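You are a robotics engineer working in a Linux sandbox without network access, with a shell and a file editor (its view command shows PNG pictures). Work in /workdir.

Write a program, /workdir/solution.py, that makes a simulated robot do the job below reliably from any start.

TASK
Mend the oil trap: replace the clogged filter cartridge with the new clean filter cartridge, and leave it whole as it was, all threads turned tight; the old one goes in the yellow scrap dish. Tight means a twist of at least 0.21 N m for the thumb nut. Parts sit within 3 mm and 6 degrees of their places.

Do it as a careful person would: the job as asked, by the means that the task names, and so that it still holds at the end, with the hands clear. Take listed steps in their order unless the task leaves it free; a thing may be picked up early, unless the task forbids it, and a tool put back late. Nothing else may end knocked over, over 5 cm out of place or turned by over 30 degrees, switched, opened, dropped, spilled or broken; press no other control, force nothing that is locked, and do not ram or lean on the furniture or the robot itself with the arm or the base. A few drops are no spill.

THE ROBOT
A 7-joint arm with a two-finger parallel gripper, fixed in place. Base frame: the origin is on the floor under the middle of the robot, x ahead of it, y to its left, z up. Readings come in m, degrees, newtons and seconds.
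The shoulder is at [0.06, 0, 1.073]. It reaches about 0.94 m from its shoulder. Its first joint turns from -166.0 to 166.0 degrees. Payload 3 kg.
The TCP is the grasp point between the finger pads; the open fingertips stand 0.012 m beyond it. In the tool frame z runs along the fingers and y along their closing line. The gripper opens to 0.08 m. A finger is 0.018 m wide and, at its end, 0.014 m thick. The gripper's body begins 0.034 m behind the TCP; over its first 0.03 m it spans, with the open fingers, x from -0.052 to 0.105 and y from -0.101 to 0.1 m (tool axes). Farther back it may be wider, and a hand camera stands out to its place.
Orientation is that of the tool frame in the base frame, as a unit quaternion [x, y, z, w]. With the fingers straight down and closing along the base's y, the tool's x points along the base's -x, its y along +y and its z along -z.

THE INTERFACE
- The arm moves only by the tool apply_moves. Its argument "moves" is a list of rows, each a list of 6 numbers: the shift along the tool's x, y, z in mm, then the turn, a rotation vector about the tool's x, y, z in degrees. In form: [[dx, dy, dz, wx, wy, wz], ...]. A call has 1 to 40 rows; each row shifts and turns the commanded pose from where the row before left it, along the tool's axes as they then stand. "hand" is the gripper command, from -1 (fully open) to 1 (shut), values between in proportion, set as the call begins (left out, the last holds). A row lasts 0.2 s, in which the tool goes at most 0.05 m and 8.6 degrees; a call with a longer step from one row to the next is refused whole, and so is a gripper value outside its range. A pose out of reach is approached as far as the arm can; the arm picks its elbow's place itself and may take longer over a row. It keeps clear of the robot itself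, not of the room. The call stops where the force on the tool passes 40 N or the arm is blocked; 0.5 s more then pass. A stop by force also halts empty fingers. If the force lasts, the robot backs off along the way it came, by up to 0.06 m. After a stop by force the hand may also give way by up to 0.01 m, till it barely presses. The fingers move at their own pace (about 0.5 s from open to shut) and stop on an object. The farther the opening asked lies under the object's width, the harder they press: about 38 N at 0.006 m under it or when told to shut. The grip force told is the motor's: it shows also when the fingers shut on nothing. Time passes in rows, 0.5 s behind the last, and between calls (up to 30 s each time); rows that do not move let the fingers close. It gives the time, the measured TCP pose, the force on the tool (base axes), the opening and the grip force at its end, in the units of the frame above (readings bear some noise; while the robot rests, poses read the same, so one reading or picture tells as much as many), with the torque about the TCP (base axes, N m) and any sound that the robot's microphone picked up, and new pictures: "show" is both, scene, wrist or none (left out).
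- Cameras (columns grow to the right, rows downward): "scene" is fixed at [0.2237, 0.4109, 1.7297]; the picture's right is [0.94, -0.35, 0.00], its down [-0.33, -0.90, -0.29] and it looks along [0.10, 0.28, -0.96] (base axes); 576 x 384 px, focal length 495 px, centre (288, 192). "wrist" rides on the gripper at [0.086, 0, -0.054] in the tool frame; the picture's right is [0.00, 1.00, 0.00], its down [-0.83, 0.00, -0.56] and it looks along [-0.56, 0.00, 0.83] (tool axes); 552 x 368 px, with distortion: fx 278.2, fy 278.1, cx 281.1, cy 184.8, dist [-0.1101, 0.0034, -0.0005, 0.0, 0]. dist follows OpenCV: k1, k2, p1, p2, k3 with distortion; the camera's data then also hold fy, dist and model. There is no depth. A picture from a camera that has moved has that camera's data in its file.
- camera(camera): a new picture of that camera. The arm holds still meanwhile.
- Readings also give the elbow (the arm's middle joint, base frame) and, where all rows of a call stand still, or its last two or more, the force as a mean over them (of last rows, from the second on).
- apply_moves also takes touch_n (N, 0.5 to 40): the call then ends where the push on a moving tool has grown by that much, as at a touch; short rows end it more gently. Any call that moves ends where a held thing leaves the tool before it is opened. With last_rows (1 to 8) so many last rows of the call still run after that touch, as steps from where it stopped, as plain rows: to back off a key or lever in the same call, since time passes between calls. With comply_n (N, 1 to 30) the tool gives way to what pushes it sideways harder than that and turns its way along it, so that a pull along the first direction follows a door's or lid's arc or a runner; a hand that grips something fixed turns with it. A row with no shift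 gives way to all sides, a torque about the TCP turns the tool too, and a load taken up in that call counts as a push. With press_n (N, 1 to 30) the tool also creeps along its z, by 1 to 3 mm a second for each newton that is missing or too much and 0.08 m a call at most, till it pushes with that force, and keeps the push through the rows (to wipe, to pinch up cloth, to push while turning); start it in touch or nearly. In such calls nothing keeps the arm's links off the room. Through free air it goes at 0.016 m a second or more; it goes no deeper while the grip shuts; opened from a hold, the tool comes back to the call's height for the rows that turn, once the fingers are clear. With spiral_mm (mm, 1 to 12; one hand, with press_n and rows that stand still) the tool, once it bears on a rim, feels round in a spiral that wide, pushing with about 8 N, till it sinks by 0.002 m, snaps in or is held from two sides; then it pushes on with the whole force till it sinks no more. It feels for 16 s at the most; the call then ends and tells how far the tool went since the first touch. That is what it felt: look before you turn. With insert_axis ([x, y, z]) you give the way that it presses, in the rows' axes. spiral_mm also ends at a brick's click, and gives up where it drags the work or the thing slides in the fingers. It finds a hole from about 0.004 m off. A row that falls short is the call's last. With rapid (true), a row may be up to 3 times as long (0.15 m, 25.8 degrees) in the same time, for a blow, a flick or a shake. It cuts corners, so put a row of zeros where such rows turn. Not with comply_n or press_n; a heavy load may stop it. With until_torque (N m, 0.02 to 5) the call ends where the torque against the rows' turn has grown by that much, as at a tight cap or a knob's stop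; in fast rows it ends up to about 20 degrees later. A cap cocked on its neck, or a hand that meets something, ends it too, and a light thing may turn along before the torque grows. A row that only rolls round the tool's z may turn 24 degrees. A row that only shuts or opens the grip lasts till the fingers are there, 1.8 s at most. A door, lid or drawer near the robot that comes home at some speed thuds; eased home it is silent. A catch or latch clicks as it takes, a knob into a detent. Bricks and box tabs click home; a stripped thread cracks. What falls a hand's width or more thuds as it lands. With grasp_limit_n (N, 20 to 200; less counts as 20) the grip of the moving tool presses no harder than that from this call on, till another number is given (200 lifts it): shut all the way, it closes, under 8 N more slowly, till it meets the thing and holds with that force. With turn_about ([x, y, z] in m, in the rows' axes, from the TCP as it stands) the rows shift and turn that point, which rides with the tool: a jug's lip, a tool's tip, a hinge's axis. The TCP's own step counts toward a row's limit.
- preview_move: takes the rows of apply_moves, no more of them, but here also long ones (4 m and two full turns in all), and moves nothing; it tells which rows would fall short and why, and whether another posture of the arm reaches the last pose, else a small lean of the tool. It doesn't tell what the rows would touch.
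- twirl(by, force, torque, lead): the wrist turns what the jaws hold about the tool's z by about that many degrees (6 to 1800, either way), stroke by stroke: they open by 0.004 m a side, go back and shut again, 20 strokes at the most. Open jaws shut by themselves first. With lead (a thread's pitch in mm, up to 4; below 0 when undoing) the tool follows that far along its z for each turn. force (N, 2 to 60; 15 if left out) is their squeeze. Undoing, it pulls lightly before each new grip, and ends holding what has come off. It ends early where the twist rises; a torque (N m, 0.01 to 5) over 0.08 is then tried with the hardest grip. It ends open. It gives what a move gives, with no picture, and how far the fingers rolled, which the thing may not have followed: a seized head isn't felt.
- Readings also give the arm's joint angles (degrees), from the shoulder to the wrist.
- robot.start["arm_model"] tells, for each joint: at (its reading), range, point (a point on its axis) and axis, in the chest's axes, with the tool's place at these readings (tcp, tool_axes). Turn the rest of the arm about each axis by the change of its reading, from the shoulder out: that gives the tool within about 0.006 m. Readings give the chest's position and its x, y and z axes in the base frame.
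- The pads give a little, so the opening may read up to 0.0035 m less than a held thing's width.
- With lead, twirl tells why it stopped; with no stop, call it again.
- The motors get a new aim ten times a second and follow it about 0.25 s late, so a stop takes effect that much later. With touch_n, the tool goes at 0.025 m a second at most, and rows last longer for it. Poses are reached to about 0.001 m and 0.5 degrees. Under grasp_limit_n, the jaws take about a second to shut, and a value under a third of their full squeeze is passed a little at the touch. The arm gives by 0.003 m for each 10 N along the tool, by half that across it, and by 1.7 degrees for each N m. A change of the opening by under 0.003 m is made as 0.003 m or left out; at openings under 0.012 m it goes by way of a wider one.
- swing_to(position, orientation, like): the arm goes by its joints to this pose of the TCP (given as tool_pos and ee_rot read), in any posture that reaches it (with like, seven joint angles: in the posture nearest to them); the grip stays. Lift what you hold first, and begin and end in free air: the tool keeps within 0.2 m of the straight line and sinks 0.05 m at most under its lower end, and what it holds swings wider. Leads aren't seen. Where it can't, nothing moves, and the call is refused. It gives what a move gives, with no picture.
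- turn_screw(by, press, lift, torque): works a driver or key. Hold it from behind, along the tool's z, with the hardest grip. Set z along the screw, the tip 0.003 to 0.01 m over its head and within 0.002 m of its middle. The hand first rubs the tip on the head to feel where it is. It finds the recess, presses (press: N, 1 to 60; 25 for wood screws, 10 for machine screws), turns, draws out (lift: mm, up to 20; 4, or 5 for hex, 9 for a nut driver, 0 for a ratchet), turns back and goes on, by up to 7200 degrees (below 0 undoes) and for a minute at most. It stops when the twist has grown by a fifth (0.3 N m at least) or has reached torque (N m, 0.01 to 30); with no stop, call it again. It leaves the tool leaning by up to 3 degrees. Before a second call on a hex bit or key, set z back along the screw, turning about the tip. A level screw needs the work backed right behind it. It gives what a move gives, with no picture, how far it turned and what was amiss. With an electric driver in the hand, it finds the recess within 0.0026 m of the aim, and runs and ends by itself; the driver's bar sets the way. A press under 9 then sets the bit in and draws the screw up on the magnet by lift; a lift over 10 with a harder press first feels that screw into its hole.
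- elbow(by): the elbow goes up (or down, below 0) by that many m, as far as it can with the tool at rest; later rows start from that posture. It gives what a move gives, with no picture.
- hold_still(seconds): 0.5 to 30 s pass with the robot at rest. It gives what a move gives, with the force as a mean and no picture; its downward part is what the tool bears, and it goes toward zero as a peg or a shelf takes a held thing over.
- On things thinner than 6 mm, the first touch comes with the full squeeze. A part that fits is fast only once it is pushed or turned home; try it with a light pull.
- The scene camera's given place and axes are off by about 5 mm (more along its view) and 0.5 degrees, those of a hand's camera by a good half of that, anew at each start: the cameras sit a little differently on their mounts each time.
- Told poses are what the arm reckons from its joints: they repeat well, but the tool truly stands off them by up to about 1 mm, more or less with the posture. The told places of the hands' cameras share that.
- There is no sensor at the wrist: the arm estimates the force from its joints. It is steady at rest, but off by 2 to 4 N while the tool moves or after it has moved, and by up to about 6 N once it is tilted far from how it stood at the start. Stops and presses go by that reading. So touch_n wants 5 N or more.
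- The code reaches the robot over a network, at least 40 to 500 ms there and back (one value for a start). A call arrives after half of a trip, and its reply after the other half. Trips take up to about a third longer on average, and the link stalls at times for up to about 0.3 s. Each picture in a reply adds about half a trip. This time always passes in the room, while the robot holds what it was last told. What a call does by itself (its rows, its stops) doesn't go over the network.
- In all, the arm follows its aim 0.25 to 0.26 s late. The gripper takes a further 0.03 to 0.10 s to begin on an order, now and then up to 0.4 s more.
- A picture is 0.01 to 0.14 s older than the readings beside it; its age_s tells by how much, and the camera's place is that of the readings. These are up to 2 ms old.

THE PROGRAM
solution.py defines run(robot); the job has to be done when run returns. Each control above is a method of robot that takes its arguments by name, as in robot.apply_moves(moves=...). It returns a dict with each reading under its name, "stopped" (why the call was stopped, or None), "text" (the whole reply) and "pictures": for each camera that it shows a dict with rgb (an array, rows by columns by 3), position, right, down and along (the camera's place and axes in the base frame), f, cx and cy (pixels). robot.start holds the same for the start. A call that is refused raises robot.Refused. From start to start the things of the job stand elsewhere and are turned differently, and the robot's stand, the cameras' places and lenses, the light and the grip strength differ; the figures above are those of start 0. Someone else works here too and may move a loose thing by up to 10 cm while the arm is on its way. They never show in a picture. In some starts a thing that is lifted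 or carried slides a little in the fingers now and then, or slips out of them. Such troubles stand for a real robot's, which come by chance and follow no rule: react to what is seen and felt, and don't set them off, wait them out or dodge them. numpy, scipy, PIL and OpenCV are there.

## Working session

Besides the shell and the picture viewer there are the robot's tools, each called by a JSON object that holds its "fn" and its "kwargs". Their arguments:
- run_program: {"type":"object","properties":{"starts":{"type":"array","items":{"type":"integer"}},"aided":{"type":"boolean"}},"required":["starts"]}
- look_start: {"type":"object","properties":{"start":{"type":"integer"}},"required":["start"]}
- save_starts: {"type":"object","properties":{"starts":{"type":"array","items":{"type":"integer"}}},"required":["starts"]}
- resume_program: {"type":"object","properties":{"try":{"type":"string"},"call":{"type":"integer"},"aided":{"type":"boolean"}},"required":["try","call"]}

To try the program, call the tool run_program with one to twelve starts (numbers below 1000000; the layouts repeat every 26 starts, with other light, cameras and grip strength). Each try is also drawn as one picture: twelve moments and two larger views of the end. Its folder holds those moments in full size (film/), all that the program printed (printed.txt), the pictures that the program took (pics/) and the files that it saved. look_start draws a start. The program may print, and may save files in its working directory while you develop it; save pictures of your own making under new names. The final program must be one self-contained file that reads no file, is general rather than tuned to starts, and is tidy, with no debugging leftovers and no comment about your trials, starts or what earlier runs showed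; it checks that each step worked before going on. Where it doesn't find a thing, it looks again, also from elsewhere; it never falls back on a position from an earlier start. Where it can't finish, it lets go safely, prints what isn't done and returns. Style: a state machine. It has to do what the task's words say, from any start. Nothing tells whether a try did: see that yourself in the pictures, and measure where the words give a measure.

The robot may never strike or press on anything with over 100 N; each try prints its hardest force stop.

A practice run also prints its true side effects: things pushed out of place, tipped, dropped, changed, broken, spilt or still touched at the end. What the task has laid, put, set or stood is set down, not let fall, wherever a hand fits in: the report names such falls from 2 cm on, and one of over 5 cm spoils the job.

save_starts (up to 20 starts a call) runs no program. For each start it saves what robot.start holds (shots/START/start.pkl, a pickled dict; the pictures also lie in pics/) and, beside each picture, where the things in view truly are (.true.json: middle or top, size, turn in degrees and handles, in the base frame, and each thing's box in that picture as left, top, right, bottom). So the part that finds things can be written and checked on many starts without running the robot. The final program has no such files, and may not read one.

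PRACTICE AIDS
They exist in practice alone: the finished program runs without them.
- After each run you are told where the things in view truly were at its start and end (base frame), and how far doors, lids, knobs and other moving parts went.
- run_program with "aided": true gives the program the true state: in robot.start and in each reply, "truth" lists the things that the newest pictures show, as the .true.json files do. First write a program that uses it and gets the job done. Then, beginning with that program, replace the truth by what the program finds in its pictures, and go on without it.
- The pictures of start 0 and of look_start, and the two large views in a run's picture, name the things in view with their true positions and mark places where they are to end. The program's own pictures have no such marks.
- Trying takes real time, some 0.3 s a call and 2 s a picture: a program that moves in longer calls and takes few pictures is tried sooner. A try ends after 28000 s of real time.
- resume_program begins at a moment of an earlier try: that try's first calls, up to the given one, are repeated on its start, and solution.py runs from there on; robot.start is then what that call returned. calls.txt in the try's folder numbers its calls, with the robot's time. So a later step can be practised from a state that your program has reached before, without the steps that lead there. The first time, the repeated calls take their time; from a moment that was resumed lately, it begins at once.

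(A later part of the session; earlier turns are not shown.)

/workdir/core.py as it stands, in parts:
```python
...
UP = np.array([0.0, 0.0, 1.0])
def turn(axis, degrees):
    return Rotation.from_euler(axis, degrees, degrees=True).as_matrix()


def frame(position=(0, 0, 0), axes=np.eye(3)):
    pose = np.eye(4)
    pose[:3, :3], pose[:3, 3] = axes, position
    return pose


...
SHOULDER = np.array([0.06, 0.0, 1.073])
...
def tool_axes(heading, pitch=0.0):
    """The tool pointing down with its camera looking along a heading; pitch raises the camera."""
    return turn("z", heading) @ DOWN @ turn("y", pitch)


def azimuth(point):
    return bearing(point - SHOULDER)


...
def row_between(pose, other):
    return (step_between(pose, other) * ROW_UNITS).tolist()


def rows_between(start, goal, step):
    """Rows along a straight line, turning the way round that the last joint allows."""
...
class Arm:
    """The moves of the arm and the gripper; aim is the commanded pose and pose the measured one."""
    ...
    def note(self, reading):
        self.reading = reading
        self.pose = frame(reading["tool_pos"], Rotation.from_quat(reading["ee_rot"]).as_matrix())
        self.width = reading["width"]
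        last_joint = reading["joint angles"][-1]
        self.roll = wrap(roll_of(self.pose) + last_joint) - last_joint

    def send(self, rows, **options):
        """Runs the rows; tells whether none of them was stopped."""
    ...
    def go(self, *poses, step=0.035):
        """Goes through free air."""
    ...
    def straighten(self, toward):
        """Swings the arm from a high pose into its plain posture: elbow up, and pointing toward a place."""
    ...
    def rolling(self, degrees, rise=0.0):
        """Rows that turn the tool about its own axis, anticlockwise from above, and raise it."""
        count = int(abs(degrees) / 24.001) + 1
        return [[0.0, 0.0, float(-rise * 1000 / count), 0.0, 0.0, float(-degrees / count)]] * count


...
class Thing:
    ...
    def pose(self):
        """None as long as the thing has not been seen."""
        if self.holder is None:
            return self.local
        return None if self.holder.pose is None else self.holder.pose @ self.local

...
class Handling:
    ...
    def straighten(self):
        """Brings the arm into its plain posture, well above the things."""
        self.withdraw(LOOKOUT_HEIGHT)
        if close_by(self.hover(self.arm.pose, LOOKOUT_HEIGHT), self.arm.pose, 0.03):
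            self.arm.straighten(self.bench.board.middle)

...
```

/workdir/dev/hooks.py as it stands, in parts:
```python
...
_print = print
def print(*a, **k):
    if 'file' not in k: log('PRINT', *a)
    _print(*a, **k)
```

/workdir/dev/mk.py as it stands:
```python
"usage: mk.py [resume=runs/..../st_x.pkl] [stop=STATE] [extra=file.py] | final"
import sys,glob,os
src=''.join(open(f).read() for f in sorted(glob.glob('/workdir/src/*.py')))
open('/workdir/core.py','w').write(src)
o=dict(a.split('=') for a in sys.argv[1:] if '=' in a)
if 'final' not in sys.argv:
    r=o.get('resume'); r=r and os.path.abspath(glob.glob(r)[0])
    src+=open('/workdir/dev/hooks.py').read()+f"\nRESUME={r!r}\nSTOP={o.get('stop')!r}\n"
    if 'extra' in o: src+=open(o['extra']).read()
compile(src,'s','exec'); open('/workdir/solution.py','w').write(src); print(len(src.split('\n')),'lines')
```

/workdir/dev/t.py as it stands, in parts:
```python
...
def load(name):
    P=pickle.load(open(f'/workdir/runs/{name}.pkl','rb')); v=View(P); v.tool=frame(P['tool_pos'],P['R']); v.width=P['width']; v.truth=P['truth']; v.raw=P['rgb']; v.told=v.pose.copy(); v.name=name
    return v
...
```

{"fn": "run_program", "kwargs": {"starts": [18,16], "aided": true}}

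```text
start 18: the program ran to its end; ended at 7 s after 5 calls; force stops 0; side effects: none; picture: runs/025_start18/film.png
truly, at the start (base frame, m): oil trap base middle [0.241, 0.7, 0.787], turned -29.0 degrees; clean filter cartridge middle [0.485, 0.679, 0.753], turned -95.0 degrees; trap bowl middle [0.241, 0.7, 0.788], turned -29.0 degrees; clamp bar middle [0.241, 0.7, 0.827], turned -29.0 degrees; thumb nut middle [0.192, 0.728, 0.84], turned -29.0 degrees; thumb nut middle [0.29, 0.673, 0.84], turned -29.0 degrees; clogged filter cartridge middle [0.241, 0.7, 0.78], turned -29.0 degrees; yellow scrap dish top [0.069, 0.846, 0.732], turned -2.0 degrees
truly, at the end (base frame, m): oil trap base middle [0.241, 0.7, 0.787], turned -29.0 degrees; clean filter cartridge middle [0.485, 0.679, 0.753], turned -95.0 degrees; trap bowl middle [0.241, 0.7, 0.788], turned -29.0 degrees; clamp bar middle [0.241, 0.7, 0.827], turned -29.0 degrees; thumb nut middle [0.192, 0.728, 0.84], turned -29.0 degrees; thumb nut middle [0.29, 0.673, 0.84], turned -29.0 degrees; clogged filter cartridge middle [0.241, 0.7, 0.78], turned -29.0 degrees; yellow scrap dish top [0.069, 0.846, 0.732], turned -2.0 degrees; scrap dish middle [0.069, 0.846, 0.74], turned -2.0 degrees
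start [55.1, -42.4, 57.9, 132.1, 35.9, 76.7, 95.3] [-0.101, -0.108, 1.3362] [-192.  362. 1106.] []
elbow [68.6, -31.8, 49.1, 133.3, 24.9, 70.6, 104.2] [-0.0421, -0.0899, 1.3699] [-192.  363. 1106.] ['out of reach, approached as far as the arm can: row 1']
swing refused it found no way there; nothing moved
go failed [-6.2, -83.4, 73.7, 122.6, 75.4, 99.8, 42.3] [-0.2411, 0.1121, 1.1321] [   3.  514. 1012.] ['out of reach, approached as far as the arm can: row 1 (row 1: the arm would meet the robot']
elbow [-6.2, -83.4, 73.7, 122.6, 75.4, 99.8, 42.3] [-0.2411, 0.1121, 1.1321] [   3.  514. 1012.] ['out of reach, approached as far as the arm can: row 1']

start 16: the program ran to its end; ended at 7 s after 4 calls; force stops 0; side effects: none; picture: runs/025_start16/film.png
truly, at the start (base frame, m): oil trap base middle [0.271, 0.58, 0.787], turned 6.0 degrees; clean filter cartridge middle [0.487, 0.657, 0.753], turned -83.0 degrees; trap bowl middle [0.271, 0.58, 0.788], turned 6.0 degrees; clamp bar middle [0.271, 0.58, 0.827], turned 6.0 degrees; thumb nut middle [0.216, 0.574, 0.84], turned 6.0 degrees; thumb nut middle [0.327, 0.586, 0.84], turned 6.0 degrees; clogged filter cartridge middle [0.271, 0.58, 0.78], turned 6.0 degrees; yellow scrap dish top [0.129, 0.736, 0.732], turned -1.0 degrees; purple face towel middle [-0.126, 0.75, 0.743], its own corners [[-0.204, 0.678, 0.728], [-0.047, 0.672, 0.739], [-0.055, 0.814, 0.753], [-0.182, 0.766, 0.763]], 29% lying open; white towel dish middle [-0.125, 0.75, 0.74], turned 0.0 degrees
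truly, at the end (base frame, m): oil trap base middle [0.271, 0.58, 0.787], turned 6.0 degrees; clean filter cartridge middle [0.487, 0.657, 0.753], turned -83.0 degrees; trap bowl middle [0.271, 0.58, 0.788], turned 6.0 degrees; clamp bar middle [0.271, 0.58, 0.827], turned 6.0 degrees; thumb nut middle [0.216, 0.574, 0.84], turned 6.0 degrees; thumb nut middle [0.327, 0.586, 0.84], turned 6.0 degrees; clogged filter cartridge middle [0.271, 0.58, 0.78], turned 6.0 degrees; yellow scrap dish top [0.129, 0.736, 0.732], turned -1.0 degrees; parts board middle [0.318, 0.652, 0.727], turned -1.0 degrees; scrap dish middle [0.129, 0.736, 0.74], turned -1.0 degrees; oil trap leaflet middle [0.213, 0.985, 0.853], turned 1.0 degrees; purple face towel middle [-0.126, 0.75, 0.743], its own corners [[-0.204, 0.678, 0.728], [-0.047, 0.672, 0.739], [-0.055, 0.814, 0.753], [-0.182, 0.766, 0.763]], 29% lying open; white towel dish middle [-0.125, 0.75, 0.74], turned 0.0 degrees; yellow toner plug middle [0.634, 0.692, 0.726], turned -180.0 degrees
start [64.6, -7.0, 46.4, 122.3, 5.7, 62.7, 108.1] [0.0141, 0.0421, 1.3941] [-140.  483. 1084.] []
elbow [64.7, -7.0, 46.4, 122.3, 5.7, 62.7, 108.1] [0.0141, 0.0421, 1.3941] [-140.  483. 1084.] ['out of reach, approached as far as the arm can: row 1']
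swing [79.4, -4.6, -0.6, 123.6, -0.1, 61.1, 0.2] [0.0709, 0.0559, 1.3949] [ 162.  510. 1073.] []
go [79.6, 41.8, -5.3, 82.5, 4.1, 56.0, 58.1] [0.117, 0.266, 1.2539] [241. 700. 900.] []
elbow [79.6, 41.7, -5.3, 82.7, 4.1, 55.8, 58.0] [0.117, 0.266, 1.2539] [241. 700. 900.] ['out of reach, approached as far as the arm can: row 1']
```

```bash
cd /workdir; cat > /tmp/x1.py <<'E'

def run(robot):
    arm = Arm(robot)
    def st(tag): _print(tag, arm.reading['joint angles'], arm.reading['elbow'], (arm.pose[:3,3]*1e3).round(), [l[:90] for l in arm.reading['text'].split('\n') if 'reach' in l or 'stopped' in l])
    def up(): arm.note(robot.elbow(by=0.2)); arm.aim = arm.pose; st('elbow')
    up()
    goal = frame(SHOULDER + 0.6 * turn('z', azimuth(arm.pose[:3, 3]))[:, 0], arm.aim[:3, :3])
    arm.send(rows_between(arm.aim, goal, 0.02)); st('out')
    up()
    try:
        arm.straighten(np.array([0.2, 0.7, 0])); st('swing')
    except robot.Refused as e: _print('swing refused', e)
    try:
        arm.go(frame((0.241, 0.7, 0.9), tool_axes(15))); st('go')
    except Trouble as e: st('go failed')
    for r, az, z in ((0.48, 110, 1.01), (0.48, 60, 1.01), (0.7, 80, 0.88), (0.4, 115, 0.88), (0.4, 60, 0.88), (0.7, 80, 0.88), (0.36, 115, 1.01), (0.7, 60, 0.88)):
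        try: arm.go(frame(SHOULDER * (1, 1, 0) + r * turn('z', az)[:, 0] + z * UP, tool_axes(az))); st((r, az, z))
        except Trouble as e: st('failed')
E
python3 dev/mk.py extra=/tmp/x1.py; W=170 dev/lg 024_start10 116 121 all; W=170 dev/lg 024_start12 0 26; W=170 dev/lg 024_start0 207 220 all
```

```text
1923 lines
[116 236] . apply 11 [ 0. 0. -0.8 0. 0. -240. ] {'hand': 1.0, gl: 200} -> [316.6 733.7 856.7] F [0.8, -0.2, 0.0] w 0.0276
[117 237] !! TRUE second nut at rest [ 0.1 -0.4 4.1 -0. ] [0.317, 0.734, 0.853] 0 -116.0
[117 237] . apply 2 [-0. 0. -3. 0. 0. 0.] {} -> [317.1 733.7 860.4] F [0.9, 0.0, -0.5] w 0.0276
[118 241] . apply 8 [-93.2 120.7 -23.6 -0.1 -0.1 -1.9] {} -> [365.7 589.8 884. ] F [0.0, -0.5, -0.3] w 0.0276
[119 241] see_held second nut True [0.73, 0.75] err [0.4 0.3 0.5] tilt 0.1/0 yaw -114.0 tool-err [ 0.4 0.2 -0.5] local [ 0.8 0.3 15. ]
[120 243] . apply 1 [ 0.3 -0.3 -0. -0.1 0. -0. ] {} -> [366.2 589.9 884.1] F [0.1, -0.7, -0.1] w 0.0276
[121 250] . apply 36 [ 0.3 -0.8 149.8 -0.1 0. -0.1] {'touch_n': 7} -> [365.8 589.8 743.3] F [-0.1, -0.2, 1.0] w 0.0276 ['stops so far: 1, the hardest at 40 N', 'stopped i
[121 250] lower second nut above 0.3 err [ 0.5 0.3 -0.2] tilt 0.1/0 yaw -114.0 tool-err [0.5 0.3 0.2] local [ 0.8 0.3 15. ]
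[0 0] ===== SURVEY
[2 1] spot oil trap 0.82 [0.85, 0.82] err [ 3.6 6.8 -0.5] dyaw 0.1
[2 1] spot scrap dish 1.06 [1.06] err [0.8 7.2 0. ] tilt 0.0/None dyaw 1.7
[2 1] spot clean cartridge 1.09 [1.09] err [ 2.9 6.7 -0. ]
[2 1] ===== CALIBRATE
[7 14] spot oil trap 0.97 [0.01, 0.97] err [ 4.7 -5.8 -13.3] dyaw -0.4
[10 20] spot oil trap 0.99 [0.03, 0.99] err [ 4.3 6.8 -13. ] dyaw -0.3
[12 24] spot oil trap 0.00 [0.01, 0.56, 0.43] err [ 4.3 6.8 -13. ] dyaw -0.3
[14 31] spot oil trap 0.89 [0.44, 0.89] err [ 7. 0.4 -12.5] dyaw -0.6
[14 31] seek oil trap err [ 7. 0.4 -12.5] dyaw -0.6
[14 31] PRINT Trying to measure the trap: the trap is not where it was.
[14 31] ===== RECOVER
[15 33] ===== CALIBRATE
[21 39] spot oil trap 0.99 [0.06, 0.99] err [ 4.9 -5.8 -13. ] dyaw -0.5
[23 43] spot oil trap 0.99 [0.06, 0.99] err [ 4.1 6.9 -13.1] dyaw -0.4
[25 48] spot oil trap 0.88 [0.03, 0.88] err [ -6.4 0.3 -13.3] dyaw -0.4
[25 48] calibrate True [0.68, 0.24, -14.72, -0.25, -0.02, 0.07] err [ 0.8 0.3 -0.5] dyaw -0.5
[25 48] ===== READY_CARTRIDGE
[25 48] ===== BRING_TRAP_NEAR
[25 48] ===== UNDO_NUTS
[26 50] !! TRUE scrap dish at rest [ 5.5 -7.1 -0. 0. ] None None -110.0
[26 50] !! TRUE clean cartridge at rest [ 3.3 -6.6 0. 0. ] [0.764, -0.023, 0.753] 0 145.0
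[207 424] . apply 1 [0. 0. 0. 0. 0. 0.] {'hand': -0.92, gl: 200} -> [325.4 669.7 880.1] F [1.1, -0.3, 0.0] w 0.077
[208 426] . apply 7 [-151.2 163.7 0.7 0.3 -0.1 33.1] {} -> [108.7 605.1 879.3] F [0.6, -1.4, -0.5] w 0.077
[209 426] spot bowl 1.48 [1.48] err [-1. 0.4 0. ]
[210 427] . apply 1 [-0.7 -0.8 0. -0. 0.1 -0.1] {} -> [109.5 606.1 879.4] F [-0.2, -1.4, -0.3] w 0.077
[211 432] !! TRUE bowl at rest [ 42. -10.4 -0. 0. ] [0.151, 0.596, 0.761] 0 37.0
[211 432] . apply 22 [ -0.2 0.1 102.5 -0. 0.1 0. ] {'touch_n': 11} -> [109.1 606.4 776.4] F [0.0, -0.7, 2.2] w 0.077
[212 435] !! TRUE bowl at rest [ 38. -17.4 -0. 0. ] [0.147, 0.589, 0.761] 0 50.0
[212 435] . apply 1 [0. 0. 0. 0. 0. 0.] {'hand': 1.0, gl: 25} -> [109.3 606.6 776.7] F [-0.4, -1.0, 1.6] w 0.0
[213 436] . apply 1 [0. 0. 0. 0. 0. 0.] {'hand': -0.92, gl: 200} -> [109.3 606.6 776.7] F [-0.2, -1.0, 1.6] w 0.077
[213 436] PRINT Trying to fit the bowl: the fingers have missed the bowl.
[213 436] ===== RECOVER
[214 441] . apply 22 [ 0.3 -0.4 -103.5 0. -0. 0. ] {'touch_n': 22} -> [109.5 606.4 879.3] F [0.6, 0.1, -0.3] w 0.077
[214 441] ===== FIT_BOWL
[215 443] . apply 1 [0. 0. 0. 0. 0. 0.] {'hand': -0.92, gl: 200} -> [109.4 606.4 879.2] F [0.7, 0.1, -0.5] w 0.077
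[216 444] . apply 1 [-0.2 0.4 -0.2 -0.2 -0.2 0.1] {} -> [108.5 606.7 880. ] F [1.1, 0.1, 0.6] w 0.077
[217 444] spot bowl 1.08 [0.06, 0.3, 1.08] err [ 0.7 1.4 -0. ]
[218 446] . apply 2 [ 37.2 -19.8 0.1 -0.1 -0.1 3.9] {} -> [147.5 589.8 879.5] F [0.2, -1.1, 0.3] w 0.077
[219 446] spot bowl 1.09 [1.09] err [ 0.1 -1.1 -0. ]
[220 447] . apply 1 [ 1.5 1.7 0. 0.2 0. -0.1] {} -> [146.8 588.5 879.5] F [0.4, -0.6, 0.6] w 0.077
```

{"fn": "run_program", "kwargs": {"starts": [18], "aided": true}}

```text
start 18: the program ran to its end; ended at 26 s after 22 calls; force stops 0; side effects: none; picture: runs/026_start18/film.png
truly, at the start (base frame, m): oil trap base middle [0.241, 0.7, 0.787], turned -29.0 degrees; clean filter cartridge middle [0.485, 0.679, 0.753], turned -95.0 degrees; trap bowl middle [0.241, 0.7, 0.788], turned -29.0 degrees; clamp bar middle [0.241, 0.7, 0.827], turned -29.0 degrees; thumb nut middle [0.192, 0.728, 0.84], turned -29.0 degrees; thumb nut middle [0.29, 0.673, 0.84], turned -29.0 degrees; clogged filter cartridge middle [0.241, 0.7, 0.78], turned -29.0 degrees; yellow scrap dish top [0.069, 0.846, 0.732], turned -2.0 degrees
truly, at the end (base frame, m): oil trap base middle [0.241, 0.7, 0.787], turned -29.0 degrees; clean filter cartridge middle [0.485, 0.679, 0.753], turned -95.0 degrees; trap bowl middle [0.241, 0.7, 0.788], turned -29.0 degrees; clamp bar middle [0.241, 0.7, 0.827], turned -29.0 degrees; thumb nut middle [0.192, 0.728, 0.84], turned -29.0 degrees; thumb nut middle [0.29, 0.673, 0.84], turned -29.0 degrees; clogged filter cartridge middle [0.241, 0.7, 0.78], turned -29.0 degrees; yellow scrap dish top [0.069, 0.846, 0.732], turned -2.0 degrees
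elbow [68.8, -31.7, 48.9, 133.4, 24.8, 70.5, 104.4] [-0.0411, -0.0889, 1.3699] [-192.  362. 1106.] ['out of reach, approached as far as the arm can: row 1']
out [13.5, -57.1, 84.8, 102.5, 56.7, 87.6, 90.2] [-0.213, 0.0189, 1.2511] [-284.  492. 1072.] []
elbow [14.3, -48.9, 89.3, 103.4, 49.6, 81.8, 93.7] [-0.1911, 0.0211, 1.2811] [-284.  492. 1072.] ['out of reach, approached as far as the arm can: row 1']
swing refused it found no way there; nothing moved
go failed [-5.2, -79.1, 77.8, 108.5, 75.8, 98.1, 59.2] [-0.238, 0.1078, 1.15] [-108.  562. 1015.] ['out of reach, approached as far as the arm can: row 1 (row 1: the arm would meet the robot']
(0.48, 110, 1.01) [15.7, -75.1, 74.5, 130.4, 68.8, 91.3, -47.4] [-0.2501, -0.005, 1.1751] [-104.  451. 1010.] []
failed [3.7, -96.9, 67.8, 133.7, 79.3, 110.3, -52.1] [-0.262, 0.0562, 1.066] [ -34.  445. 1010.] ['out of reach, approached as far as the arm can: row 1 (row 1: the arm would meet the robot']
failed [3.0, -96.6, 68.2, 133.4, 79.5, 110.0, -51.9] [-0.261, 0.0601, 1.067] [ -31.  448. 1008.] ['out of reach, approached as far as the arm can: row 1 (row 1: the arm would meet the robot']
failed [3.6, -96.8, 68.5, 133.8, 79.7, 109.8, -52.1] [-0.262, 0.056, 1.0659] [ -33.  446. 1005.] ['out of reach, approached as far as the arm can: row 1 (row 1: the arm would meet the robot']
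failed [3.7, -96.8, 68.5, 133.8, 79.7, 109.8, -52.1] [-0.262, 0.056, 1.0659] [ -33.  446. 1005.] ['out of reach, approached as far as the arm can: row 1 (row 1: the arm would meet the robot']
failed [3.5, -96.8, 68.7, 133.8, 79.8, 109.7, -52.2] [-0.2611, 0.0571, 1.0659] [ -32.  447. 1004.] ['out of reach, approached as far as the arm can: row 1 (row 1: the arm would meet the robot']
failed [3.7, -96.8, 68.6, 134.0, 79.7, 109.7, -52.2] [-0.262, 0.0559, 1.0651] [ -32.  446. 1004.] ['out of reach, approached as far as the arm can: row 1 (row 1: the arm would meet the robot']
failed [3.5, -96.7, 68.7, 133.8, 79.8, 109.6, -52.2] [-0.261, 0.0568, 1.0658] [ -32.  447. 1004.] ['out of reach, approached as far as the arm can: row 1 (row 1: the arm would meet the robot']
```

```bash
cd /workdir; cat > /tmp/x1.py <<'E'

def run(robot):
    arm = Arm(robot)
    def st(tag): _print(tag, arm.reading['joint angles'], arm.reading['elbow'], (arm.pose[:3,3]*1e3).round(), [l[:190] for l in arm.reading['text'].split('\n') if 'reach' in l or 'stopped' in l])
    def up(by): arm.note(robot.elbow(by=by)); arm.aim = arm.pose; st('elbow')
    up(0.2); up(0.2); up(0.02); up(0.01)
    def swing(r, az, z, roll, like):
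        try:
            arm.note(robot.swing_to(position=(SHOULDER * (1, 1, 0) + r * turn('z', az)[:, 0] + z * UP).tolist(), orientation=Rotation.from_matrix(tool_axes(az + roll)).as_quat().tolist(), **({'like': like} if like else {}))); st(('swing', r, az, z, roll, like)); arm.aim = arm.pose; return True
        except robot.Refused as e: _print('refused', r, az, z, roll, like, str(e)[:30])
    for a in [(0.58, 125, 1.1, -105, [125, 5, 0, 110, 0, 60, 105]), (0.44, 100, 1.1, -95, [100, -25, 0, 140, 0, 60, 95]), (0.44, 70, 1.1, -70, [70, -25, 0, 140, 0, 60, 70]), (0.58, 70, 1.1, -70, [70, 5, 0, 110, 0, 60, 70]), (0.58, 70, 1.1, -70, None), (0.44, 40, 1.1, -70, [40, -25, 0, 140, 0, 60, 70])]:
        if swing(*a): break
    o = robot.preview_move(moves=[row_between(arm.aim, frame((0.241, 0.7, 0.9), tool_axes(15)))]); _print(o['text'][-500:])
E
python3 dev/mk.py extra=/tmp/x1.py
```

```text
1918 lines
```

{"fn": "run_program", "kwargs": {"starts": [18], "aided": true}}

```text
start 18: the program ran to its end; ended at 5 s after 11 calls; force stops 0; side effects: none; picture: runs/027_start18/film.png
truly, at the start (base frame, m): oil trap base middle [0.241, 0.7, 0.787], turned -29.0 degrees; clean filter cartridge middle [0.485, 0.679, 0.753], turned -95.0 degrees; trap bowl middle [0.241, 0.7, 0.788], turned -29.0 degrees; clamp bar middle [0.241, 0.7, 0.827], turned -29.0 degrees; thumb nut middle [0.192, 0.728, 0.84], turned -29.0 degrees; thumb nut middle [0.29, 0.673, 0.84], turned -29.0 degrees; clogged filter cartridge middle [0.241, 0.7, 0.78], turned -29.0 degrees; yellow scrap dish top [0.069, 0.846, 0.732], turned -2.0 degrees
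truly, at the end (base frame, m): oil trap base middle [0.241, 0.7, 0.787], turned -29.0 degrees; clean filter cartridge middle [0.485, 0.679, 0.753], turned -95.0 degrees; trap bowl middle [0.241, 0.7, 0.788], turned -29.0 degrees; clamp bar middle [0.241, 0.7, 0.827], turned -29.0 degrees; thumb nut middle [0.192, 0.728, 0.84], turned -29.0 degrees; thumb nut middle [0.29, 0.673, 0.84], turned -29.0 degrees; clogged filter cartridge middle [0.241, 0.7, 0.78], turned -29.0 degrees; yellow scrap dish top [0.069, 0.846, 0.732], turned -2.0 degrees
elbow [68.6, -31.8, 49.1, 133.3, 24.9, 70.6, 104.2] [-0.0421, -0.0899, 1.3699] [-192.  363. 1106.] ['out of reach, approached as far as the arm can: row 1']
elbow [68.5, -31.9, 49.1, 133.3, 25.0, 70.6, 104.2] [-0.0421, -0.0899, 1.3699] [-192.  362. 1106.] ['out of reach, approached as far as the arm can: row 1']
elbow [68.5, -31.9, 49.1, 133.3, 25.0, 70.6, 104.2] [-0.0421, -0.0899, 1.3699] [-192.  362. 1106.] []
elbow [68.5, -31.9, 49.1, 133.3, 25.0, 70.6, 104.2] [-0.0421, -0.0899, 1.3699] [-192.  362. 1106.] []
refused 0.58 125 1.1 -105 [125, 5, 0, 110, 0, 60, 105] it found no way there; nothing
refused 0.44 100 1.1 -95 [100, -25, 0, 140, 0, 60, 95] it found no way there; nothing
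refused 0.44 70 1.1 -70 [70, -25, 0, 140, 0, 60, 70] it found no way there; nothing
refused 0.58 70 1.1 -70 [70, 5, 0, 110, 0, 60, 70] it found no way there; nothing
refused 0.58 70 1.1 -70 None it found no way there; nothing
refused 0.44 40 1.1 -70 [40, -25, 0, 140, 0, 60, 70] it found no way there; nothing
would fall short: row 1 (row 1: the arm would meet the robot's body; short by 0.324 m and 9.0 degrees; another posture of the arm reaches the last pose)
```

```bash
cd /workdir; cat > /tmp/x1.py <<'E'

def run(robot):
    arm = Arm(robot)
    def st(tag): _print(tag, arm.reading['joint angles'], (np.array(arm.reading['elbow'])*1e3).round(), [l[40:120] for l in arm.reading['text'].split('\n') if 'reach' in l or 'stopped' in l])
    def up(by): arm.note(robot.elbow(by=by)); arm.aim = arm.pose; st('elbow')
    def swing(r, az, z, roll, like):
        try:
            arm.note(robot.swing_to(position=(SHOULDER * (1, 1, 0) + r * turn('z', az)[:, 0] + z * UP).tolist(), orientation=Rotation.from_matrix(tool_axes(az + roll)).as_quat().tolist(), **({'like': like} if like else {}))); st(('swing', r, az, z, roll, like)); arm.aim = arm.pose; return True
        except robot.Refused as e: _print('refused')
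    up(0.2)
    for az in (110, 95, 80, 65, 50, 35):
        arm.go(frame(SHOULDER * (1, 1, 0) + 0.44 * turn('z', az)[:, 0] + 1.05 * UP, tool_axes(az - 90))); st(az)
        up(0.2)
        if swing(0.52, 80, 1.073, 0, [80, -5, 0, 125, 0, 60, 0]): break
    try:
        arm.go(frame((0.241, 0.7, 0.9), tool_axes(15))); st('go')
    except Trouble as e: st('go failed')
    for r, az, z in ((0.48, 110, 1.01), (0.48, 60, 1.01), (0.7, 80, 0.88), (0.4, 115, 0.88), (0.4, 60, 0.88), (0.7, 80, 0.88), (0.36, 115, 1.01), (0.7, 60, 0.88)):
        try: arm.go(frame(SHOULDER * (1, 1, 0) + r * turn('z', az)[:, 0] + z * UP, tool_axes(az))); st((r, az, z))
        except Trouble as e: st('failed'); break
E
python3 dev/mk.py extra=/tmp/x1.py
```

```text
1925 lines
```

{"fn": "run_program", "kwargs": {"starts": [18], "aided": true}}

```text
start 18: the program crashed; ended at 7 s after 6 calls; force stops 0; side effects: none; picture: runs/028_start18/film.png
truly, at the start (base frame, m): oil trap base middle [0.241, 0.7, 0.787], turned -29.0 degrees; clean filter cartridge middle [0.485, 0.679, 0.753], turned -95.0 degrees; trap bowl middle [0.241, 0.7, 0.788], turned -29.0 degrees; clamp bar middle [0.241, 0.7, 0.827], turned -29.0 degrees; thumb nut middle [0.192, 0.728, 0.84], turned -29.0 degrees; thumb nut middle [0.29, 0.673, 0.84], turned -29.0 degrees; clogged filter cartridge middle [0.241, 0.7, 0.78], turned -29.0 degrees; yellow scrap dish top [0.069, 0.846, 0.732], turned -2.0 degrees
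truly, at the end (base frame, m): oil trap base middle [0.241, 0.7, 0.787], turned -29.0 degrees; clean filter cartridge middle [0.485, 0.679, 0.753], turned -95.0 degrees; trap bowl middle [0.241, 0.7, 0.788], turned -29.0 degrees; clamp bar middle [0.241, 0.7, 0.827], turned -29.0 degrees; thumb nut middle [0.192, 0.728, 0.84], turned -29.0 degrees; thumb nut middle [0.29, 0.673, 0.84], turned -29.0 degrees; clogged filter cartridge middle [0.241, 0.7, 0.78], turned -29.0 degrees; yellow scrap dish top [0.069, 0.846, 0.732], turned -2.0 degrees
elbow [68.6, -31.8, 49.1, 133.3, 24.9, 70.6, 104.2] [ -42.  -90. 1370.] ['rm can: row 1']
110 [19.9, -75.9, 66.9, 134.2, 64.0, 96.3, 41.1] [-247.  -31. 1181.] []
elbow [20.0, -76.1, 66.9, 134.3, 63.9, 96.2, 41.4] [-247.  -31. 1180.] ['rm can: row 1']
refused
Traceback (most recent call last):
  File "solution.py", line 1916, in run
    arm.go(frame(SHOULDER * (1, 1, 0) + 0.44 * turn('z', az)[:, 0] + 1.05 * UP, tool_axes(az - 90))); st(az)
    ~~~~~~^^^^^^^^^^^^^^^^^^^^^^^^^^^^^^^^^^^^^^^^^^^^^^^^^^^^^^^^^^^^^^^^^^^^^^^^^^^^^^^^^^^^^^^^^^
  File "solution.py", line 692, in go
    raise Trouble(f"the arm did not get where it was sent ({self.reading['stopped'] or 'out of reach'})")
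<run_path>.Trouble: the arm did not get where it was sent (out of reach)
```

```bash
cd /workdir; python3 - <<'E'
s=open('/tmp/x1.py').read()
a=s.index("    up(0.2)\n    for az"); b=s.index("    try:\n        arm.go(frame((0.241")
s=s[:a]+'''    arm.send(arm.rolling(60)); st('rolled')
    up(0.2)
    arm.send(arm.rolling(90)); st('rolled')
    up(0.2); up(0.2)
    swing(0.52, 80, 1.073, 0, [80, -5, 0, 125, 0, 60, 0])
'''+s[b:]
open('/tmp/x1.py','w').write(s)
E
python3 dev/mk.py extra=/tmp/x1.py
```

```text
1925 lines
```

{"fn": "run_program", "kwargs": {"starts": [18], "aided": true}}

```text
start 18: the program ran to its end; ended at 14 s after 11 calls; force stops 0; side effects: none; picture: runs/029_start18/film.png
truly, at the start (base frame, m): oil trap base middle [0.241, 0.7, 0.787], turned -29.0 degrees; clean filter cartridge middle [0.485, 0.679, 0.753], turned -95.0 degrees; trap bowl middle [0.241, 0.7, 0.788], turned -29.0 degrees; clamp bar middle [0.241, 0.7, 0.827], turned -29.0 degrees; thumb nut middle [0.192, 0.728, 0.84], turned -29.0 degrees; thumb nut middle [0.29, 0.673, 0.84], turned -29.0 degrees; clogged filter cartridge middle [0.241, 0.7, 0.78], turned -29.0 degrees; yellow scrap dish top [0.069, 0.846, 0.732], turned -2.0 degrees
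truly, at the end (base frame, m): oil trap base middle [0.241, 0.7, 0.787], turned -29.0 degrees; clean filter cartridge middle [0.485, 0.679, 0.753], turned -95.0 degrees; trap bowl middle [0.241, 0.7, 0.788], turned -29.0 degrees; clamp bar middle [0.241, 0.7, 0.827], turned -29.0 degrees; thumb nut middle [0.192, 0.728, 0.84], turned -29.0 degrees; thumb nut middle [0.29, 0.673, 0.84], turned -29.0 degrees; clogged filter cartridge middle [0.241, 0.7, 0.78], turned -29.0 degrees; yellow scrap dish top [0.069, 0.846, 0.732], turned -2.0 degrees
rolled [67.1, -32.6, 50.1, 133.2, 26.1, 71.1, 42.8] [ -47.  -91. 1368.] []
elbow [69.4, -31.2, 48.4, 133.4, 24.5, 70.2, 44.6] [ -39.  -88. 1372.] ['rm can: row 1']
rolled [73.7, -29.1, 45.2, 133.6, 21.6, 69.3, -43.4] [ -25.  -82. 1377.] []
elbow [73.6, -29.1, 45.2, 133.6, 21.6, 69.3, -42.9] [ -25.  -82. 1377.] ['rm can: row 1']
elbow [73.6, -29.0, 45.2, 133.6, 21.6, 69.3, -42.9] [ -25.  -82. 1377.] ['rm can: row 1']
refused
go failed [-6.6, -84.1, 73.3, 122.3, 75.9, 100.7, -40.4] [-241.  114. 1129.] ["rm can: row 1 (row 1: the arm would meet the robot's body; short by 0.01 m and 2"]
(0.48, 110, 1.01) [13.0, -83.1, 72.7, 129.8, 73.6, 98.6, -49.1] [-261.    7. 1135.] []
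failed [3.8, -96.3, 68.0, 133.6, 79.2, 110.1, -52.0] [-262.   55. 1069.] ["rm can: row 1 (row 1: the arm would meet the robot's body; short by 0.01 m and 1"]
```

```bash
cd /workdir; cat > /tmp/x1.py <<'E'

def run(robot):
    arm = Arm(robot)
    def st(tag): _print(tag, arm.reading['joint angles'], (np.array(arm.reading['elbow'])*1e3).round(), [l[40:120] for l in arm.reading['text'].split('\n') if 'reach' in l or 'stopped' in l])
    arm.send(arm.rolling(290)); st('rolled')
    for k in range(2):
        arm.send(rows_between(arm.aim, frame(arm.aim[:3, 3] + (-0.03, 0.04, 0.03), arm.aim[:3, :3] @ turn('y', 40)), 0.02)); st('pitched')
        robot.camera(camera='wrist')
E
python3 dev/mk.py extra=/tmp/x1.py; python3 - <<'E'
import pickle
for s in (18,16,0,10,12):
    o=pickle.load(open(f'/workdir/shots/{s}/start.pkl','rb')); print(s,o['pictures']['scene']['position'],list(o.keys()) if s==18 else '')
E
```

```text
1913 lines
18 [0.1814 0.4629 1.8507] ['stopped', 'text', 'time_s', 'tool_pos', 'ee_rot', 'wrist_force', 'moment', 'width', 'grip_force', 'joint angles', 'elbow', 'chest position', 'chest axes', 'pictures', 'arm_model']
16 [0.039  0.3297 2.0617] 
0 [0.2237 0.4109 1.7297] 
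10 [0.6414 0.4038 1.4753] 
12 [0.3633 0.1322 1.6722] 
```

{"fn": "run_program", "kwargs": {"starts": [18], "aided": true}}

```text
start 18: the program ran to its end; ended at 5 s after 5 calls; force stops 0; side effects: none; picture: runs/030_start18/film.png
truly, at the start (base frame, m): oil trap base middle [0.241, 0.7, 0.787], turned -29.0 degrees; clean filter cartridge middle [0.485, 0.679, 0.753], turned -95.0 degrees; trap bowl middle [0.241, 0.7, 0.788], turned -29.0 degrees; clamp bar middle [0.241, 0.7, 0.827], turned -29.0 degrees; thumb nut middle [0.192, 0.728, 0.84], turned -29.0 degrees; thumb nut middle [0.29, 0.673, 0.84], turned -29.0 degrees; clogged filter cartridge middle [0.241, 0.7, 0.78], turned -29.0 degrees; yellow scrap dish top [0.069, 0.846, 0.732], turned -2.0 degrees
truly, at the end (base frame, m): oil trap base middle [0.241, 0.7, 0.787], turned -29.0 degrees; clean filter cartridge middle [0.485, 0.679, 0.753], turned -95.0 degrees; trap bowl middle [0.241, 0.7, 0.788], turned -29.0 degrees; clamp bar middle [0.241, 0.7, 0.827], turned -29.0 degrees; thumb nut middle [0.192, 0.728, 0.84], turned -29.0 degrees; thumb nut middle [0.29, 0.673, 0.84], turned -29.0 degrees; clogged filter cartridge middle [0.241, 0.7, 0.78], turned -29.0 degrees; yellow scrap dish top [0.069, 0.846, 0.732], turned -2.0 degrees
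rolled [73.8, -29.1, 45.0, 133.7, 21.6, 69.1, -183.2] [ -25.  -83. 1377.] []
pitched [76.4, -33.6, 44.1, 138.6, 25.6, 57.0, -184.5] [ -25. -109. 1369.] ["rm can: row 2 (row 2: the arm would meet the robot's body; short by 0.006 m and "]
pitched [76.4, -33.6, 44.1, 138.7, 25.5, 57.0, -184.5] [ -25. -109. 1369.] ["rm can: row 1 (row 1: the arm would meet the robot's body; short by 0.012 m and "]
```

```bash
cd /workdir && ls && wc -l src/*.py && ls runs | tail -20 && ls runs/030_start18 runs/030_start18/pics && cat /tmp/x1.py
```

```text
core.py
dev
pics
runs
shots
solution.py
src
start0
  192 src/a_geom.py
  146 src/b_parts.py
  157 src/c_view.py
   65 src/d_find.py
  165 src/e_arm.py
  256 src/f_bench.py
  178 src/g_eyes.py
  277 src/h_hand.py
  113 src/i_nuts.py
  234 src/j_job.py
 1783 total
023_start2
023_start22
023_start4
023_start7
023_start9
024_start0
024_start10
024_start11
024_start12
024_start14
024_start15
024_start18
024_start6
025_start16
025_start18
026_start18
027_start18
028_start18
029_start18
030_start18
runs/030_start18:
calls.txt
film
film.png
pics
printed.txt
solution.py

runs/030_start18/pics:
000_scene.json
000_scene.png
000_wrist.json
000_wrist.png
003_wrist.json
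003_wrist.png
006_wrist.json
006_wrist.png

def run(robot):
    arm = Arm(robot)
    def st(tag): _print(tag, arm.reading['joint angles'], (np.array(arm.reading['elbow'])*1e3).round(), [l[40:120] for l in arm.reading['text'].split('\n') if 'reach' in l or 'stopped' in l])
    arm.send(arm.rolling(290)); st('rolled')
    for k in range(2):
        arm.send(rows_between(arm.aim, frame(arm.aim[:3, 3] + (-0.03, 0.04, 0.03), arm.aim[:3, :3] @ turn('y', 40)), 0.02)); st('pitched')
        robot.camera(camera='wrist')
```

```bash
cd /workdir && cat src/e_arm.py
```

```text
# ------------------------------------------------------------------- the arm

SHOULDER = np.array([0.06, 0.0, 1.073])
UPPER_ARM, FOREARM = 0.327, 0.393
DOWN = np.diag([-1.0, 1.0, -1.0])
STILL = [0.0] * 6
ROW_UNITS = np.array([1000, 1000, 1000, 1, 1, 1])
FULL_OPENING = 0.08
ROLL_RANGE = (-90, 180)  # headings that the last joint can hold, counted from the arm's own bearing


class Trouble(Exception):
    """A step did not work out."""


def tool_axes(heading, pitch=0.0):
    """The tool pointing down with its camera looking along a heading; pitch raises the camera."""
    return turn("z", heading) @ DOWN @ turn("y", pitch)


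def azimuth(point):
    return bearing(point - SHOULDER)


def radius(points):
    return length((points - SHOULDER)[..., :2])


def heading_of(tool):
    return bearing(tool[:3, 1]) - 90


def roll_of(tool):
    middle = np.mean(ROLL_RANGE)
    return middle + wrap(heading_of(tool) - azimuth(tool[:3, 3]) - middle)


def span_to(tool):
    """The way from the shoulder to the wrist, along the tool's axis and across it."""
    shoulder = carry(inverse(tool), SHOULDER)
    return np.array([-shoulder[2] - 0.207, length(shoulder[:2]) - 0.088])


def overreach(tool):
    """How far a pose of the tool lies beyond the stretched arm."""
    return length(span_to(tool)) - 0.712


def backbend(tool):
    """Degrees by which the hand is bent outward from the forearm."""
    span = length(span_to(tool))
    return np.degrees(np.arccos(min(1, (FOREARM ** 2 + span ** 2 - UPPER_ARM ** 2) / (2 * FOREARM * span)))) \
        - bearing(span_to(tool))


def drawn_in(tool):
    """The pose itself, or the next one toward the robot that is in reach."""
    return frame(-max(0, overreach(tool)) * 1.1 * turn("z", azimuth(tool[:3, 3]))[:, 0]) @ tool


def in_reach(tool):
    return overreach(tool) <= 0 and backbend(tool) < 12 and ROLL_RANGE[0] <= roll_of(tool) <= ROLL_RANGE[1]


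def row_between(pose, other):
    return (step_between(pose, other) * ROW_UNITS).tolist()


def rows_between(start, goal, step):
    """Rows along a straight line, turning the way round that the last joint allows."""
    begin, end = (azimuth(pose[:3, 3]) + roll_of(pose) for pose in (start, goal))
    end = begin + wrap(end - begin) if close_by(start, goal, np.inf, 20) else end
    tilt = turn("z", -begin) @ start[:3, :3]
    swing = Rotation.from_matrix(tilt.T @ turn("z", -end) @ goal[:3, :3]).as_rotvec(degrees=True)
    shift = (goal - start)[:3, 3]
    count = int(max(length(shift) / step, (abs(end - begin) + length(swing)) / 8)) + 1
    poses = [frame(start[:3, 3] + share * shift, turn("z", begin + share * (end - begin)) @ tilt)
             @ nudge(np.r_[0, 0, 0, share * swing]) for share in np.arange(1, count) / count]
    poses = [start, *(map(drawn_in, poses) if step > 0.01 else poses), goal]
    return [row_between(*pair) for pair in zip(poses, poses[1:])]


class Arm:
    """The moves of the arm and the gripper; aim is the commanded pose and pose the measured one."""

    def __init__(self, robot):
        self.robot = robot
        self.note(robot.start)
        self.aim = self.pose
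        self.cramped = False  # whether its posture has kept the arm from a pose

    def note(self, reading):
        self.reading = reading
        self.pose = frame(reading["tool_pos"], Rotation.from_quat(reading["ee_rot"]).as_matrix())
        self.width = reading["width"]
        last_joint = reading["joint angles"][-1]
        self.roll = wrap(roll_of(self.pose) + last_joint) - last_joint

    def send(self, rows, **options):
        """Runs the rows; tells whether none of them was stopped."""
        for first in range(0, len(rows), 40):
            self.note(self.robot.apply_moves(moves=rows[first:first + 40], **options))
            self.cramped |= "out of reach" in self.reading["text"]
            if self.reading["stopped"] or "press_n" in options:
                self.aim = self.pose
                return not self.reading["stopped"]
        for row in rows:
            self.aim = self.aim @ nudge(row / ROW_UNITS)
        return True

    def rows_through(self, poses, step):
        """Rows from the aim through the poses, with a pause at each corner."""
        rows = []
        for start, goal in zip([self.aim, *poses], poses):
            rows += [STILL] * 2 * bool(rows) + rows_between(start, goal, step)
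        return rows

    def trim(self):
        """The arm follows its aim with some play; in free air, half of the difference is taken for drift."""
        self.aim = blend(self.aim, self.pose, 0.5)

    def go(self, *poses, step=0.035):
        """Goes through free air."""
        free = self.send(self.rows_through(poses, step))
        if free and not close_by(self.pose, poses[-1], 0.0015, 1):
            self.aim = self.pose
            free = self.send(self.rows_through(poses[-1:], 0.01))
        if not free or not close_by(self.pose, poses[-1], 0.004, 3):
            self.aim = self.pose
            raise Trouble(f"the arm did not get where it was sent ({self.reading['stopped'] or 'out of reach'})")
        self.cramped = False
        self.trim()

    def straighten(self, toward):
        """Swings the arm from a high pose into its plain posture: elbow up, and pointing toward a place."""
        way, roll = azimuth(toward), np.clip(roll_of(self.pose), 0, 90)
        axes = Rotation.from_matrix(turn("z", way + roll - heading_of(self.pose)) @ self.pose[:3, :3])
        self.cramped = False
        self.note(self.robot.swing_to(position=(SHOULDER + 0.52 * turn("z", way)[:, 0]).tolist(),
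                                      orientation=axes.as_quat().tolist(), like=[way, -8, 0, 128, 0, 60, -roll]))
        self.aim = self.pose

    def feel(self, goal, force=7, slow=0.0):
        """Goes until something is touched, the last stretch slowly; tells whether it was."""
        for _ in range(3):
            shift = (self.aim - goal)[:3, 3]
            near = frame(shift * min(1.0, slow / max(length(shift), 1e-9))) @ goal
            if not self.send(rows_between(self.aim, near, 0.005) + rows_between(near, goal, 0.002), touch_n=force):
                return True
            if close_by(self.pose, goal, 0.006):
                self.trim()
                return False
            self.aim = self.pose
        return True

    def fingers(self, opening, squeeze=200, then=()):
        """Sets the opening, waits for the fingers, and then runs the rows."""
        return self.send([STILL, *then], hand=max(-1, 1 - 2 * opening / FULL_OPENING), grasp_limit_n=squeeze)

    def rolling(self, degrees, rise=0.0):
        """Rows that turn the tool about its own axis, anticlockwise from above, and raise it."""
        count = int(abs(degrees) / 24.001) + 1
        return [[0.0, 0.0, float(-rise * 1000 / count), 0.0, 0.0, float(-degrees / count)]] * count
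```

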